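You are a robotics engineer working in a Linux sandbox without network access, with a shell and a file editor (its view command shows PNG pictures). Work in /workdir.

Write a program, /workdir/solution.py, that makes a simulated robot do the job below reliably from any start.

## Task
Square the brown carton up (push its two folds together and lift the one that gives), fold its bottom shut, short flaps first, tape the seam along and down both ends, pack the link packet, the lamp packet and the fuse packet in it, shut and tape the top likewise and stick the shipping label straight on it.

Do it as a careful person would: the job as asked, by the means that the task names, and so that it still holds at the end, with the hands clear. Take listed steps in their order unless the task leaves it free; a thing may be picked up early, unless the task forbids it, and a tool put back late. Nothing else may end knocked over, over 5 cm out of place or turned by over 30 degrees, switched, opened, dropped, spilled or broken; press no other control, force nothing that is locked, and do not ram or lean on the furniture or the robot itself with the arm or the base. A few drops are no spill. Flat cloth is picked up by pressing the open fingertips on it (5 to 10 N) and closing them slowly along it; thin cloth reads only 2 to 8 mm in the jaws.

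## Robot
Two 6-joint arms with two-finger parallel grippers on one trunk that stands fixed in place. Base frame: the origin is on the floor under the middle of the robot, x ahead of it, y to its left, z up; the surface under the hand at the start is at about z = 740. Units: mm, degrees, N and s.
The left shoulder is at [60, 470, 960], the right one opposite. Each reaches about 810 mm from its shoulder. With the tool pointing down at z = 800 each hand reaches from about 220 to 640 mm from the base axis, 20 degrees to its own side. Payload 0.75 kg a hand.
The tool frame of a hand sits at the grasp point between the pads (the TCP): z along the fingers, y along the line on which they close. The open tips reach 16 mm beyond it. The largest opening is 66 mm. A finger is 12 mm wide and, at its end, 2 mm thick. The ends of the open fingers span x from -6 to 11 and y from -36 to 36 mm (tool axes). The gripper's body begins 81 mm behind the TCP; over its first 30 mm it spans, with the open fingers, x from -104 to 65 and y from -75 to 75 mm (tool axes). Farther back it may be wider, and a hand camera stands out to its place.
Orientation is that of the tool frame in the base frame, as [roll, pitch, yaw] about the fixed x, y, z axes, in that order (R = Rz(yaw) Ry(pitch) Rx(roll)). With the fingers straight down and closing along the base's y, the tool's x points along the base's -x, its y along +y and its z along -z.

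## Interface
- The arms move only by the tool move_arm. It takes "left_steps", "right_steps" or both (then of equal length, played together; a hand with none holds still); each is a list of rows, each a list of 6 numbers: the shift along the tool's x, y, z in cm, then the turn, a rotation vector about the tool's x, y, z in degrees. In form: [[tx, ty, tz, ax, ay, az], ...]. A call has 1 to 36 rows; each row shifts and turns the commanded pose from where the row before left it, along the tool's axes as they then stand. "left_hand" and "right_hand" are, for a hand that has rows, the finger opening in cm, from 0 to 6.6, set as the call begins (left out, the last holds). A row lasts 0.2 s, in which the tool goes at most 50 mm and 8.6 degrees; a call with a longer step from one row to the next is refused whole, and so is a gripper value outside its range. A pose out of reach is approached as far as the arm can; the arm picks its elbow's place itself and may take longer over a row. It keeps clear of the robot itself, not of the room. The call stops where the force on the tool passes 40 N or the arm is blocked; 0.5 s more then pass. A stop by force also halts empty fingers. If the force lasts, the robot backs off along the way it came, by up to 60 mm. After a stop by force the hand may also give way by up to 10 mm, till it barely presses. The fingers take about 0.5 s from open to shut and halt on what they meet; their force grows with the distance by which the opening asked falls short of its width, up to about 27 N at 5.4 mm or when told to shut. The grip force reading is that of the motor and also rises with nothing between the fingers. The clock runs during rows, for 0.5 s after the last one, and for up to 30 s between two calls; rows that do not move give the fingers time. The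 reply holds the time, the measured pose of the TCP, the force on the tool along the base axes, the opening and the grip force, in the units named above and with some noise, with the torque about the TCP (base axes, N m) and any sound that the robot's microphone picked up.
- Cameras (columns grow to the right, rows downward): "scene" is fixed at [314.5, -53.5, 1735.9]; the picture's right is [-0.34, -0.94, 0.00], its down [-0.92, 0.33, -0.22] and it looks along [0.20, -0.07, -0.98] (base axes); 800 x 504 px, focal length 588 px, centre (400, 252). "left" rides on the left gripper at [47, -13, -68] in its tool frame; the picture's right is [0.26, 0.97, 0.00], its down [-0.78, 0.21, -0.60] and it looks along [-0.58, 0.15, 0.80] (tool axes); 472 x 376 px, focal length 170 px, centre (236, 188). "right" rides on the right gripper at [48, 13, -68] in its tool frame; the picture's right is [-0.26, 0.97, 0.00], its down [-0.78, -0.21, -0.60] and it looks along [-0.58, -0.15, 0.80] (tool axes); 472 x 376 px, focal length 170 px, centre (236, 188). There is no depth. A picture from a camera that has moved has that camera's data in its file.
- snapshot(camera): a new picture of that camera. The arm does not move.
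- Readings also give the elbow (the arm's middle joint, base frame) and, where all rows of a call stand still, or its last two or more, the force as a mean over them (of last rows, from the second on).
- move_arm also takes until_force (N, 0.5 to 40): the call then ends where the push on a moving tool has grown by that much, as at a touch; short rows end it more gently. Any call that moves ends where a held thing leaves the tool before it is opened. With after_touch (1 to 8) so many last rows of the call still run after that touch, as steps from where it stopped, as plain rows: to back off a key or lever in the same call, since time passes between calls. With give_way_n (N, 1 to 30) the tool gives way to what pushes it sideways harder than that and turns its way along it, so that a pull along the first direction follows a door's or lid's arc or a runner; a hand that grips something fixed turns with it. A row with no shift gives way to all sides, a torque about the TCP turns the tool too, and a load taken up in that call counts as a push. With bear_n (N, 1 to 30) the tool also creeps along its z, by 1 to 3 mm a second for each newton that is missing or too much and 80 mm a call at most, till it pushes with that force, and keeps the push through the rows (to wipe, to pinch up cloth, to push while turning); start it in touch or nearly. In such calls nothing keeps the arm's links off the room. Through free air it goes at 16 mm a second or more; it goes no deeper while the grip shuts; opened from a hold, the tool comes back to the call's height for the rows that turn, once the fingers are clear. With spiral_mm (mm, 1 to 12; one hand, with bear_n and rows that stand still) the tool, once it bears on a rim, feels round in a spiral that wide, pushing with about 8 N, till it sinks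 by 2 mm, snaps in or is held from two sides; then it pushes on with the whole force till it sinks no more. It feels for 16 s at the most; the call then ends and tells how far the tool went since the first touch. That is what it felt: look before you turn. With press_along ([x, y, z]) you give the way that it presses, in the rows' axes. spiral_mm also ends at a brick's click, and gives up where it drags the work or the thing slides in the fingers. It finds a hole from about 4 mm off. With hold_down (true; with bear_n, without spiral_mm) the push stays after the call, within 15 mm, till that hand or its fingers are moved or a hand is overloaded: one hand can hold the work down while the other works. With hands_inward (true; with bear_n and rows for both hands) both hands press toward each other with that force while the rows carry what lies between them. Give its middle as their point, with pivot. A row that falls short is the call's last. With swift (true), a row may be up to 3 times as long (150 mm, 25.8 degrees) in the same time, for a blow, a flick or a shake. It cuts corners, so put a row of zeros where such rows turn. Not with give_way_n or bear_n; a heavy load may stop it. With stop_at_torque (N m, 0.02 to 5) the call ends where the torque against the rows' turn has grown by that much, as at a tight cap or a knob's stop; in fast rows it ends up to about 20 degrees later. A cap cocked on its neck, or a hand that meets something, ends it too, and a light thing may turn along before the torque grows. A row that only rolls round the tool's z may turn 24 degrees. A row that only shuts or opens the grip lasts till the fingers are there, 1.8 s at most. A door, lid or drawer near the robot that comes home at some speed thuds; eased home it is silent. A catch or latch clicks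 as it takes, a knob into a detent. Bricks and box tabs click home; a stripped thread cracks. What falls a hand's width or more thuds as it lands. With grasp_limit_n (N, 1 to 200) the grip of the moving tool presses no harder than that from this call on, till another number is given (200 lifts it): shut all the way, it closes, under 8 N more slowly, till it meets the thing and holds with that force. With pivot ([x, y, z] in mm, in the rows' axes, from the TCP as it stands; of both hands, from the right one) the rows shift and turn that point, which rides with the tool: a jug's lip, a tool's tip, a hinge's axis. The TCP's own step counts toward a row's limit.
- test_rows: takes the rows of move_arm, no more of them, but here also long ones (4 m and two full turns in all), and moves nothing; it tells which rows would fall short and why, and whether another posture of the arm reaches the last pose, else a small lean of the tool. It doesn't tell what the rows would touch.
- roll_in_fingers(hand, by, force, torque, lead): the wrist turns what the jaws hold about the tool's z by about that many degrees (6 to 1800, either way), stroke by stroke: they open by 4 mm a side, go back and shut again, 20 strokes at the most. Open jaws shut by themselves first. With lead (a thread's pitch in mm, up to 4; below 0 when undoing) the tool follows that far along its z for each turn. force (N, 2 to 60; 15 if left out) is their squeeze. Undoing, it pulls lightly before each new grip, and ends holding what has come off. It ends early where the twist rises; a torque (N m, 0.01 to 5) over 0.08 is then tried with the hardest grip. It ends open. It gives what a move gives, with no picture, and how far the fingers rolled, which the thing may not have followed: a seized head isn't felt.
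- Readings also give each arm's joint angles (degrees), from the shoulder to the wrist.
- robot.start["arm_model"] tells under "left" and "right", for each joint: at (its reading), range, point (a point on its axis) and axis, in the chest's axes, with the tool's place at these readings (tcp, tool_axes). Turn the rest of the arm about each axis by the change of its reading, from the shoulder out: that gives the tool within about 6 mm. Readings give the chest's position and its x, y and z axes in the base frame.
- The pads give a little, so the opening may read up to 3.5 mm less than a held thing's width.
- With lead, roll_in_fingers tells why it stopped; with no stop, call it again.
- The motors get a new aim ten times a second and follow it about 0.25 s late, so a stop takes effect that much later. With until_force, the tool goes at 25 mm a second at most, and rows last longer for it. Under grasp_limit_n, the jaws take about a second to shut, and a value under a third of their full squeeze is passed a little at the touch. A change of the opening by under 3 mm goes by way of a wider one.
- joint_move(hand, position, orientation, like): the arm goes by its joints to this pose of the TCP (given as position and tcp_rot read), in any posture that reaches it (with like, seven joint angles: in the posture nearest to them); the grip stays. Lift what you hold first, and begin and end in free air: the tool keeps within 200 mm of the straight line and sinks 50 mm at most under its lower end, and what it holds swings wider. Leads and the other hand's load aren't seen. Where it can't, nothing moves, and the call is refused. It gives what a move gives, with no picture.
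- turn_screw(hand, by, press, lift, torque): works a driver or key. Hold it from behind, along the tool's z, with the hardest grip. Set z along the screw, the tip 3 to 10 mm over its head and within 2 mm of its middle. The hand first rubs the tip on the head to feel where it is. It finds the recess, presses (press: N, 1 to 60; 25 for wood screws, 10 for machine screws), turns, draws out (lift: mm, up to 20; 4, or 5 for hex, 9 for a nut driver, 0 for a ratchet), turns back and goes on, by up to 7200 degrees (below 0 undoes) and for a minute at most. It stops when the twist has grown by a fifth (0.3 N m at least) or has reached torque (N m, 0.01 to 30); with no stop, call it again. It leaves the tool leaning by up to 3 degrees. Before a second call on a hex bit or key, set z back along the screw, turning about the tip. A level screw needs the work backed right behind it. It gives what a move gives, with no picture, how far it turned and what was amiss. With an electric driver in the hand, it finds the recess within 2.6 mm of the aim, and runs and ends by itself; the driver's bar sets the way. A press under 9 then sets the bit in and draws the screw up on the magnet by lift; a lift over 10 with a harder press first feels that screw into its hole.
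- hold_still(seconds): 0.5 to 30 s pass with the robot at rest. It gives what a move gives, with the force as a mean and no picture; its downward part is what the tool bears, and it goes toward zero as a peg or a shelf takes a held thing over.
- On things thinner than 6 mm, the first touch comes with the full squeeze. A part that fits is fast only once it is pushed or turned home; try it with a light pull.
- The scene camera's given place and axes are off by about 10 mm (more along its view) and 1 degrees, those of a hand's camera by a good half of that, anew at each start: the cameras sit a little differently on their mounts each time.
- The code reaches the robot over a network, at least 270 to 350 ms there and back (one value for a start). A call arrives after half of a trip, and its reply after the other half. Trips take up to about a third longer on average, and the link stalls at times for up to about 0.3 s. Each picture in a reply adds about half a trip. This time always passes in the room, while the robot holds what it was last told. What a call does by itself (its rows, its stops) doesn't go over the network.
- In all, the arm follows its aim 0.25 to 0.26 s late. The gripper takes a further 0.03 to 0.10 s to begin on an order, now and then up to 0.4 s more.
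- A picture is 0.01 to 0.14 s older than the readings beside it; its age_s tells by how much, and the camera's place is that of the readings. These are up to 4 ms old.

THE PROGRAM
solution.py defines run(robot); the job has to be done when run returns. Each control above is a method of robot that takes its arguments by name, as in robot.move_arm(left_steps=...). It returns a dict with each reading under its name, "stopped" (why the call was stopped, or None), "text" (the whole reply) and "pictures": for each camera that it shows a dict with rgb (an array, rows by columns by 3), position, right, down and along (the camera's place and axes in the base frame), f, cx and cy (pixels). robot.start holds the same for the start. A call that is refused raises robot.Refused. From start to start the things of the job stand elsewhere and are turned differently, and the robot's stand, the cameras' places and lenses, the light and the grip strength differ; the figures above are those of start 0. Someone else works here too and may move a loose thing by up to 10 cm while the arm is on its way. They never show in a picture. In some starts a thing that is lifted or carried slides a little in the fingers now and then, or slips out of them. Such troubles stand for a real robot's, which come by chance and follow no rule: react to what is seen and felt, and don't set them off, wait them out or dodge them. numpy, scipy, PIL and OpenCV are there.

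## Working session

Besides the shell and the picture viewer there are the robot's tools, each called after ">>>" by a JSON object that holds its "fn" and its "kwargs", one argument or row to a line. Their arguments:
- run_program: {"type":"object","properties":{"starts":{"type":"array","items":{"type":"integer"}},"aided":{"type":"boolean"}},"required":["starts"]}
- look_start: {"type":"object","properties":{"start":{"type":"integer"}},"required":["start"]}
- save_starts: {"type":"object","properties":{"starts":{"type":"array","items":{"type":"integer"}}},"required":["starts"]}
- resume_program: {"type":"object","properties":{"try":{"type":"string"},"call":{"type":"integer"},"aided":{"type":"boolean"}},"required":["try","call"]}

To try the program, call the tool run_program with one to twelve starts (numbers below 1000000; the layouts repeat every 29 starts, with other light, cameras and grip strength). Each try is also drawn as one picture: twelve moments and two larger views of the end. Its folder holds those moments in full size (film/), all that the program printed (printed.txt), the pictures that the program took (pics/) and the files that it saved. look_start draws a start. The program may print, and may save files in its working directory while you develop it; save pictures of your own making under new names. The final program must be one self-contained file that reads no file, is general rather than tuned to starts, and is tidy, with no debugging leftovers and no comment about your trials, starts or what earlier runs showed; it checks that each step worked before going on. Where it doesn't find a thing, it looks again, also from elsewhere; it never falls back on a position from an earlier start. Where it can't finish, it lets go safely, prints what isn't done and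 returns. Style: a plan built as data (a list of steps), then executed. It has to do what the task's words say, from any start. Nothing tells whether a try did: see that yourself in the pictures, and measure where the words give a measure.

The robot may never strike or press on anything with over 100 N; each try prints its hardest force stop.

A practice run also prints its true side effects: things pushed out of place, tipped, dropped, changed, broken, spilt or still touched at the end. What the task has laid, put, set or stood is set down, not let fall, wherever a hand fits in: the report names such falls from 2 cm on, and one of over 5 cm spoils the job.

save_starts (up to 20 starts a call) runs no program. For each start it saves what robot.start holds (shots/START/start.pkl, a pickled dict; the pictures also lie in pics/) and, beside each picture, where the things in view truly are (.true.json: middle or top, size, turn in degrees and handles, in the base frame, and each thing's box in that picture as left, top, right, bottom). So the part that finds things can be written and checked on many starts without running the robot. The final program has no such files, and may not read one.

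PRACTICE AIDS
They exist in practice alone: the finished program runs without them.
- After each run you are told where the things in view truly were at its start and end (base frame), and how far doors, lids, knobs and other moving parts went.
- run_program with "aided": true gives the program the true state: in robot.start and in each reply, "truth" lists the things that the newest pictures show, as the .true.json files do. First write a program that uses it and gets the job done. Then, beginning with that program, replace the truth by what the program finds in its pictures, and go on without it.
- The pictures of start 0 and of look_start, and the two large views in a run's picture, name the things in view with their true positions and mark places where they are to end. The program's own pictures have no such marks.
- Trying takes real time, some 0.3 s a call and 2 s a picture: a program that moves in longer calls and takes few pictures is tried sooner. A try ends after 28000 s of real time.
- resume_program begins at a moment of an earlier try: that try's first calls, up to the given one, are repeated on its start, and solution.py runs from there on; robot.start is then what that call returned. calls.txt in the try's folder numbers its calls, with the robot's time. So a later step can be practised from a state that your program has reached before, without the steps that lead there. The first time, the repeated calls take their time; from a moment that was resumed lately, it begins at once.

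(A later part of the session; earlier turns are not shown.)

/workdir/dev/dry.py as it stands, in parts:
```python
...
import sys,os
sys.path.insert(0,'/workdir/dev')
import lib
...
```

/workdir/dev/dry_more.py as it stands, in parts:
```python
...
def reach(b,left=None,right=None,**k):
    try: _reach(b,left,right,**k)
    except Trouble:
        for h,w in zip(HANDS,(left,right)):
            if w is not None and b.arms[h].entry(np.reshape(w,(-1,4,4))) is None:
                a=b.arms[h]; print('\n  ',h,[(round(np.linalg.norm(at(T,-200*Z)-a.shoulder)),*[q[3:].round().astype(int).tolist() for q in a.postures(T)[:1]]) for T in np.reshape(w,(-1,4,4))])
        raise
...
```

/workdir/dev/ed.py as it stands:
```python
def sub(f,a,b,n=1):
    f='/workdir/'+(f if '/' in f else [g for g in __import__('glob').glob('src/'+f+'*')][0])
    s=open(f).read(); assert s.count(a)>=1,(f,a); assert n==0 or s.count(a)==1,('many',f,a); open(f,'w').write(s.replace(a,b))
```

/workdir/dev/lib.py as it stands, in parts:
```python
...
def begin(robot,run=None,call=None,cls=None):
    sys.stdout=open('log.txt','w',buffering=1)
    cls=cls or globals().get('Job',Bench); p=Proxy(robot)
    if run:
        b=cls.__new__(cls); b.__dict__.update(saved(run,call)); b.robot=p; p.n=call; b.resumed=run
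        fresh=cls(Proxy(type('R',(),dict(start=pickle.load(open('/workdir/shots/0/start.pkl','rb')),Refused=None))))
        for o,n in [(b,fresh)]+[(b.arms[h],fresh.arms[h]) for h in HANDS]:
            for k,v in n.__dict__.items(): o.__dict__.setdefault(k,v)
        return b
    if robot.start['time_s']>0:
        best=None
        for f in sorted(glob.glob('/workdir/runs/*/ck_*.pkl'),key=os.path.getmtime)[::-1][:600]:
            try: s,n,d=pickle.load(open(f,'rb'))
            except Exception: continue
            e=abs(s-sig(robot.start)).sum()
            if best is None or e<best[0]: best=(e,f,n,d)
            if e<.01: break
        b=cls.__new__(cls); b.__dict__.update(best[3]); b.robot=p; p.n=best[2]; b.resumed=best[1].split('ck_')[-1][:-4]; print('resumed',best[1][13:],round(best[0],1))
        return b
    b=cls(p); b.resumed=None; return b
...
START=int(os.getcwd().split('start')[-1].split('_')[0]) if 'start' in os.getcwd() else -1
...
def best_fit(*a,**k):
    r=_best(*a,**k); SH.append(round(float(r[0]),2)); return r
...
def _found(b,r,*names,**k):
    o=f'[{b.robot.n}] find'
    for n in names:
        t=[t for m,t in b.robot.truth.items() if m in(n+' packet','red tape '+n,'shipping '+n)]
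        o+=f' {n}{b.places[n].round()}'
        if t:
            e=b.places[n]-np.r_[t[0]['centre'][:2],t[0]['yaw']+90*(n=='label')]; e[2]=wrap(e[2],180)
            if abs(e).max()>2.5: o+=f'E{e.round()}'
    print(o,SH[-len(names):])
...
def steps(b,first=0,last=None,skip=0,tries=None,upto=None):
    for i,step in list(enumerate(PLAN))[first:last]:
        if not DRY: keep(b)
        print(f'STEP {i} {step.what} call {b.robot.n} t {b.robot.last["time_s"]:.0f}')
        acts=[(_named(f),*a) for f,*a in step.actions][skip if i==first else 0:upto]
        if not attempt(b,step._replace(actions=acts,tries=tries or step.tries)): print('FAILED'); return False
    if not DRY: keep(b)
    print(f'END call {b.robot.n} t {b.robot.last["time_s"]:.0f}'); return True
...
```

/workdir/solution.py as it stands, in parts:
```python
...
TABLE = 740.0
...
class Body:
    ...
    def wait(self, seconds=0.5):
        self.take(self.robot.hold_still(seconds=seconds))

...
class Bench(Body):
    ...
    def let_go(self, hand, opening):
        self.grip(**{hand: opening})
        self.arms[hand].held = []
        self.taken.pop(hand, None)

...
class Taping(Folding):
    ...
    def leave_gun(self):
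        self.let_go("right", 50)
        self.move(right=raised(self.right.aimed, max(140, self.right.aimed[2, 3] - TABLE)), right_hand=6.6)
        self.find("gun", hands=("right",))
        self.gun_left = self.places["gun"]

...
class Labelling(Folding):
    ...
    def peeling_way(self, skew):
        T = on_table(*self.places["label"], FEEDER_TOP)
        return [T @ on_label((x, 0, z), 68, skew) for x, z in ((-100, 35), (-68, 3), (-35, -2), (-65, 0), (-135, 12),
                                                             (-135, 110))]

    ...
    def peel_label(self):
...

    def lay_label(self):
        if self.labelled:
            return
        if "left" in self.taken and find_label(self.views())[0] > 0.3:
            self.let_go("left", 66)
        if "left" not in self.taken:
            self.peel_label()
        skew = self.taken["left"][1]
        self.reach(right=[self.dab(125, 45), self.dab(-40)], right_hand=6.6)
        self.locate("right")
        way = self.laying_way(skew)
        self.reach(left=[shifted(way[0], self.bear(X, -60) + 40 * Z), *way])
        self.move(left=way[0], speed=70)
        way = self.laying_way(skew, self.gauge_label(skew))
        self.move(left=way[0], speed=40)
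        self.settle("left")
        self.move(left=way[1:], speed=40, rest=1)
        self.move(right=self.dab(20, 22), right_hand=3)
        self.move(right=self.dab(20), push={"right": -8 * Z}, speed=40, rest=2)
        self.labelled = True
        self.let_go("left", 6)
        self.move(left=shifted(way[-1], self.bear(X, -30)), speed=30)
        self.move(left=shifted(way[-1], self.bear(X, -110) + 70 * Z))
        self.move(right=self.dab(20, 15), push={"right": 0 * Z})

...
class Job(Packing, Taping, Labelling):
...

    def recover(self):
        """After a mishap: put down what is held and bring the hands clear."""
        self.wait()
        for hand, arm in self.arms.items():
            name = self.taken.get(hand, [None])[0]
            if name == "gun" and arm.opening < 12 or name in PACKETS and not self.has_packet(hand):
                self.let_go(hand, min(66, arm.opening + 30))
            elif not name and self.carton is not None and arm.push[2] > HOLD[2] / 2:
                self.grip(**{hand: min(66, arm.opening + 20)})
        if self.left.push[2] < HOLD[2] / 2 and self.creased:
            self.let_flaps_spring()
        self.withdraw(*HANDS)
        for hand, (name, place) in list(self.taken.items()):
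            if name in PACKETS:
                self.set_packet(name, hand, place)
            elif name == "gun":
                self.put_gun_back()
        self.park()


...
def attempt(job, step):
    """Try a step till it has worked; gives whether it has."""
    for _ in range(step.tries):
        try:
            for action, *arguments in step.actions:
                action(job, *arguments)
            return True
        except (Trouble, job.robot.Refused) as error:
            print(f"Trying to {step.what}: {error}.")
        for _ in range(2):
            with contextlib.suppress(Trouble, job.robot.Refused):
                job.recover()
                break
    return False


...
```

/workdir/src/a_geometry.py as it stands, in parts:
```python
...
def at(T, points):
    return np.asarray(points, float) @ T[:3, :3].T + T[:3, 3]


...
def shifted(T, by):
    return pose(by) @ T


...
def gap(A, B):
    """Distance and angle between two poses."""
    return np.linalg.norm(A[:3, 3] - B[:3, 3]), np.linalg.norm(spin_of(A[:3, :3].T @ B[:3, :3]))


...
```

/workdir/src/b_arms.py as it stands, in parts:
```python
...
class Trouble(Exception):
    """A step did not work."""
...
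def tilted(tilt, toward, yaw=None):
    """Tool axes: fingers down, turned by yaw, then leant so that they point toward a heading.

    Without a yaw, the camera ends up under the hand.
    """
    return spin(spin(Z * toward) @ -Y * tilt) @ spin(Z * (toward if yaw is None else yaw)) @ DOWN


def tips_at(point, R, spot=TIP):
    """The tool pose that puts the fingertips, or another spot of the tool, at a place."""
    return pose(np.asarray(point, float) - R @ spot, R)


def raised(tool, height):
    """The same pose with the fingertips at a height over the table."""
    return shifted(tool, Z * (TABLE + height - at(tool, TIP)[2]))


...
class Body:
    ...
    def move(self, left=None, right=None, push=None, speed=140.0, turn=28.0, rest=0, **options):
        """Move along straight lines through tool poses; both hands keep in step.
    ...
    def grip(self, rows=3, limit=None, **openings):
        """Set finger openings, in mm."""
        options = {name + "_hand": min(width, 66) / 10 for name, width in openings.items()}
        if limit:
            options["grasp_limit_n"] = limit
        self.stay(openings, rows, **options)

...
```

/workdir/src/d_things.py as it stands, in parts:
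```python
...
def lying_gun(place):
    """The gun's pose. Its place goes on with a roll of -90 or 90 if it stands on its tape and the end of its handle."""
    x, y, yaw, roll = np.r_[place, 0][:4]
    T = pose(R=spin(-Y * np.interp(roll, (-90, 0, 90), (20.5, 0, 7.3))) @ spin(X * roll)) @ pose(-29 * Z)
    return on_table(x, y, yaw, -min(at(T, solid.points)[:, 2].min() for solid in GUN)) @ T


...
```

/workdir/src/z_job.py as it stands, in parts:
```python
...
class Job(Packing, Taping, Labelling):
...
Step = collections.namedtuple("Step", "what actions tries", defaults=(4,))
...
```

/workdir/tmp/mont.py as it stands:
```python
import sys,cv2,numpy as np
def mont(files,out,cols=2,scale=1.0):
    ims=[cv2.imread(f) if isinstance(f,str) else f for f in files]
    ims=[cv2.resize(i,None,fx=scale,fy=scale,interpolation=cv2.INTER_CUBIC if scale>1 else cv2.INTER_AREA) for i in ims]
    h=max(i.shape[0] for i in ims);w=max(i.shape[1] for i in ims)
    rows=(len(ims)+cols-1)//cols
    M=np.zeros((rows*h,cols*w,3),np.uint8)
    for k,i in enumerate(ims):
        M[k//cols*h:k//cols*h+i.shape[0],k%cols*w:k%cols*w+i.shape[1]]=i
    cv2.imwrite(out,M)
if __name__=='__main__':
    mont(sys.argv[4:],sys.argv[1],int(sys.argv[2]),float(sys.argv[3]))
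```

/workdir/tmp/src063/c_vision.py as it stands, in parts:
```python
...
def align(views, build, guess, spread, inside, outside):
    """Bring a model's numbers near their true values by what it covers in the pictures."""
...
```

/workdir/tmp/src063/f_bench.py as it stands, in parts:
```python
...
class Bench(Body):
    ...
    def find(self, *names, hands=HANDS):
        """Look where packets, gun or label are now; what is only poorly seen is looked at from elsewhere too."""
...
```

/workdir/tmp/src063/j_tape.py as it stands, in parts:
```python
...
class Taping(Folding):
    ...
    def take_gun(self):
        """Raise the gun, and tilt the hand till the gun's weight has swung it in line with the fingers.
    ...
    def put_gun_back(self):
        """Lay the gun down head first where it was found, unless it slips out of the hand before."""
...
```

```bash
cd /workdir && python - <<'EOF'
import sys; sys.path.insert(0,'dev')
from ed import sub
sub('d','''    if share < 0.34:
        guesses = [align(views, build, np.r_[guess, roll], (20, 20, 10, 0), "red tape", "table card")
                   for guess in guesses[:2] for roll in (0, -90, 90)]
        odd = best_fit(views, build, guesses, (8, 8, 4, 0), "red tape", None)
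        if odd[0] > share + 0.04:
            share, place = odd[0], odd[1][:4 if odd[1][3] else 3]
''','''    guesses = [align(views, build, np.r_[place, roll], (20, 20, 10, 0), "red tape", "table card") for roll in (-90, 90)]
    on_edge = best_fit(views, build, guesses, (8, 8, 4, 0), "red tape", None)
    if on_edge[0] > share + 0.03:
        share, place = on_edge
''')
sub('d','on its plate or, failing that, on its edge','on its plate or on its edge')
sub('j','''    def raise_gun(self):''','''    def topple_gun(self):
        """Push a gun that stands on its edge over onto its plate."""
        T = lying_gun(self.places["gun"])
        way = [raised(tips_at(at(T, (35, 5, across)), tilted(10, 0)), height)
               for across, height in ((90, 180), (90, 95), (-10, 95), (-10, 180))]
        self.reach(right=way, right_hand=0)
        self.move(right=way, speed=50)
        self.grip(right=66)

    def see_gun(self):
        """Look where the gun lies. Its home is where it was first seen, or where someone else has moved it."""
        before = self.places.get("gun")
        self.find("gun", hands=("right",))
        if self.gun_home is None or before is not None and np.linalg.norm(self.places["gun"][:2] - before[:2]) > 25:
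            self.gun_home = self.places["gun"][:3]
        if len(self.places["gun"]) > 3:
            self.topple_gun()
            self.find("gun", hands=("right",))
        if len(self.places["gun"]) > 3:
            raise Trouble("the gun stands on its edge")

    def raise_gun(self):''')
sub('j','''        if "gun" not in self.places:
            self.find("gun", hands=("right",))
        self.reach(right=shifted(way()[0], 50 * Z), right_hand=6.6)
        self.find("gun", hands=("right",))
        if self.gun_home is None or np.linalg.norm((self.places["gun"] - self.gun_left)[:2]) > 25:
            self.gun_home = self.gun_left = self.places["gun"]
''','''        if len(self.places.get("gun", ())) != 3:
            self.see_gun()
        self.reach(right=shifted(way()[0], 50 * Z), right_hand=6.6)
        self.see_gun()
''')
sub('j','''        self.find("gun", hands=("right",))
        self.gun_left = self.places["gun"]
''','''        self.see_gun()
''')
sub('j','''    def roller_poses(self''','''    def tidy_gun(self):
        """Put the gun back once more if it has slipped and come to lie elsewhere."""
        if np.max(np.divide(gap(lying_gun(self.places["gun"]), lying_gun(self.gun_home)), (38, 24))) > 1:
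            self.take_gun()
            self.put_gun_back()

    def roller_poses(self''')
sub('z','self.gun_home = self.gun_left = None','self.gun_home = None')
sub('z','''    Step("bring the hands clear"''','''    Step("see that the tape gun lies where it was", [(Job.tidy_gun,)], tries=2),
    Step("bring the hands clear"''')
EOF
cat dev/dry_more.py
```

```text
_entry=Arm.entry; _reach=Body.reach
def reach(b,left=None,right=None,**k):
    try: _reach(b,left,right,**k)
    except Trouble:
        for h,w in zip(HANDS,(left,right)):
            if w is not None and b.arms[h].entry(np.reshape(w,(-1,4,4))) is None:
                a=b.arms[h]; print('\n  ',h,[(round(np.linalg.norm(at(T,-200*Z)-a.shoulder)),*[q[3:].round().astype(int).tolist() for q in a.postures(T)[:1]]) for T in np.reshape(w,(-1,4,4))])
        raise
Body.reach=reach
_onward=Arm.onward
def onward(a,q,T,*m):
    try: return _onward(a,q,T,*m)
    except Trouble:
        if sys._getframe(1).f_code.co_name=='move': print('\n  from',q,a.postures(T),round(np.linalg.norm(at(T,-200*Z)-a.shoulder)))
        raise
Arm.onward=onward

def gg(b,*a):
    s=np.interp(b.carton[0],(355,420),(-3,8)); b.roller=pose(at(gun_in_hand((1,5,s,0)),(143,-51,29)),spin(Y*s)); b.right.held=placed(GUN,gun_in_hand((1,5,s,0))); return s
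Job.gauge_gun=gg; Job.gauge_label=lambda b,s:(0,0,0,0); Bench.views=lambda *a:[0]; lib.tape_seen=lambda v,p,a:np.ones(3,bool); lib.fit=lambda *a:(1,(0,0,0))
_play=Body.play; WORST={}
def play(b,track,**k):
    f=sys._getframe(1)
    while f.f_code.co_name in('move','stay','grip','roll','settle'): f=f.f_back
    if f.f_code.co_name!='swing' and os.environ.get('V'):
        w=f'{f.f_code.co_name}:{f.f_lineno}'; n=len(next(iter(track.values())))
        for i in list(range(0,n,3))+[n-1]:
            Q={h:track[h][i][0] if h in track else a.goal for h,a in b.arms.items()}; P={h:a.parts(Q[h]) for h,a in b.arms.items()}
            vals={'arms':min(clearance(P['left'],P['right']),clearance(P['right'],P['left']))-15}
            for h in track:
                a=b.arms[h]; vals[h[0]+'reach']=588-np.linalg.norm(a.frames(Q[h])[4][:3,3]-a.shoulder); vals[h[0]+'q5']=abs(Q[h][4])-10
                vals[h[0]+'things']=clearance(P[h][2:9],b.things('carton')+placed(FURNITURE,np.eye(4)))-3
                C=carton_model(b.carton)[1]
                if f.f_code.co_name in('pack','lay_label','peel_label','pick_packet','check_tape','lay_tape'): vals[h[0]+'carton']=min(clearance(P[h][2:9],C),clearance(C,P[h][2:9]))-3
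            for key,v in vals.items():
                if v<0: WORST[w,key]=min(WORST.get((w,key),0),v)
    return _play(b,track,**k)
Body.play=play
def report():
    if WORST: print('    '+', '.join(f'{w} {k} {v:.0f}' for (w,k),v in WORST.items()))
    WORST.clear()
def fnd(b,*n,**k):
    if 'gun' in n and 'gun' not in b.places: b.places['gun']=b.gun_home.copy()
Bench.find=fnd
_order=Arm.order
def order(a,q):
    T=_order(a,q); d=np.linalg.norm(T[:3,3]-a.frames(q + (a.habits * a.traits()).sum(1) + a.bent + a.trim)[-1][:3,3])
    if d>.1: w=who(('order','play','move','stay','swing','follow','reach','roll')); WORST[w,'beam']=min(WORST.get((w,'beam'),0),-d)
    return T
Arm.order=order
```

```bash
cd /workdir && python - <<'EOF'
import sys; sys.path.insert(0,'dev')
from ed import sub
sub('k','''    def lay_label(self):''','''    def put_label_back(self):
        way = [shifted(tool, 6 * Z) for tool in self.peeling_way(self.taken["left"][1])[2:]]
        self.reach(left=way[::-1])
        self.move(left=way[::-1], speed=40)
        self.let_go("left", 24)
        self.move(left=way, speed=40)

    def lay_label(self):''')
sub('z','''    def recover(self):
        """After a mishap: put down what is held and bring the hands clear."""''','''    def recover(self, for_good=False):
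        """After a mishap: put down what is held and bring the hands clear. The label is kept for another try."""''')
sub('z','''                self.put_gun_back()
''','''                self.put_gun_back()
            elif for_good:
                self.put_label_back()
''')
sub('z','''    for _ in range(step.tries):''','''    mishaps = (Trouble, job.robot.Refused, ArithmeticError, LookupError, ValueError)
    for tried in range(1, step.tries + 1):''')
sub('z','except (Trouble, job.robot.Refused) as error','except mishaps as error')
sub('z','''            with contextlib.suppress(Trouble, job.robot.Refused):
                job.recover()''','''            with contextlib.suppress(*mishaps):
                job.recover(for_good=tried == step.tries)''')
sub('dev/lib.py','''        except Trouble:
            import traceback''','''        except Exception:
            import traceback''')
sub('dev/lib.py','''            e=b.places[n]-np.r_''','''            e=b.places[n][:3]-np.r_''')
EOF
cat > dev/stub.py <<'EOF'
import sys; sys.path.insert(0,'/workdir/dev')
from lib import *
def gun_drops(b):
    steps(b,0,1)
    for k in range(5):
        try:
            b.take_gun()
            if k%2: b.move(right=tips_at((500,-500,TABLE+300),tilted(22,0)))
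            b.grip(right=40); b.wait(1); b.leave_gun(); print('HOME',b.gun_home,b.places['gun']); b.tidy_gun(); print('NOW',b.places['gun'])
        except Trouble as e: print('gun',e); b.recover()
    b.peel_label(); b.recover(True); b.find('label')
def run(robot):
    b=begin(robot)
    if START==38: gun_drops(b)
    else: steps(b)
EOF
cp dev/stub.py solution.py; python dev/dry.py 20 9 28 | tail -2
```

```text
  from [ 77.7  57.5  22.3 142.3 -79.1 -20.1] [] 607
 ok 311 calls 812 s cpu 30
```

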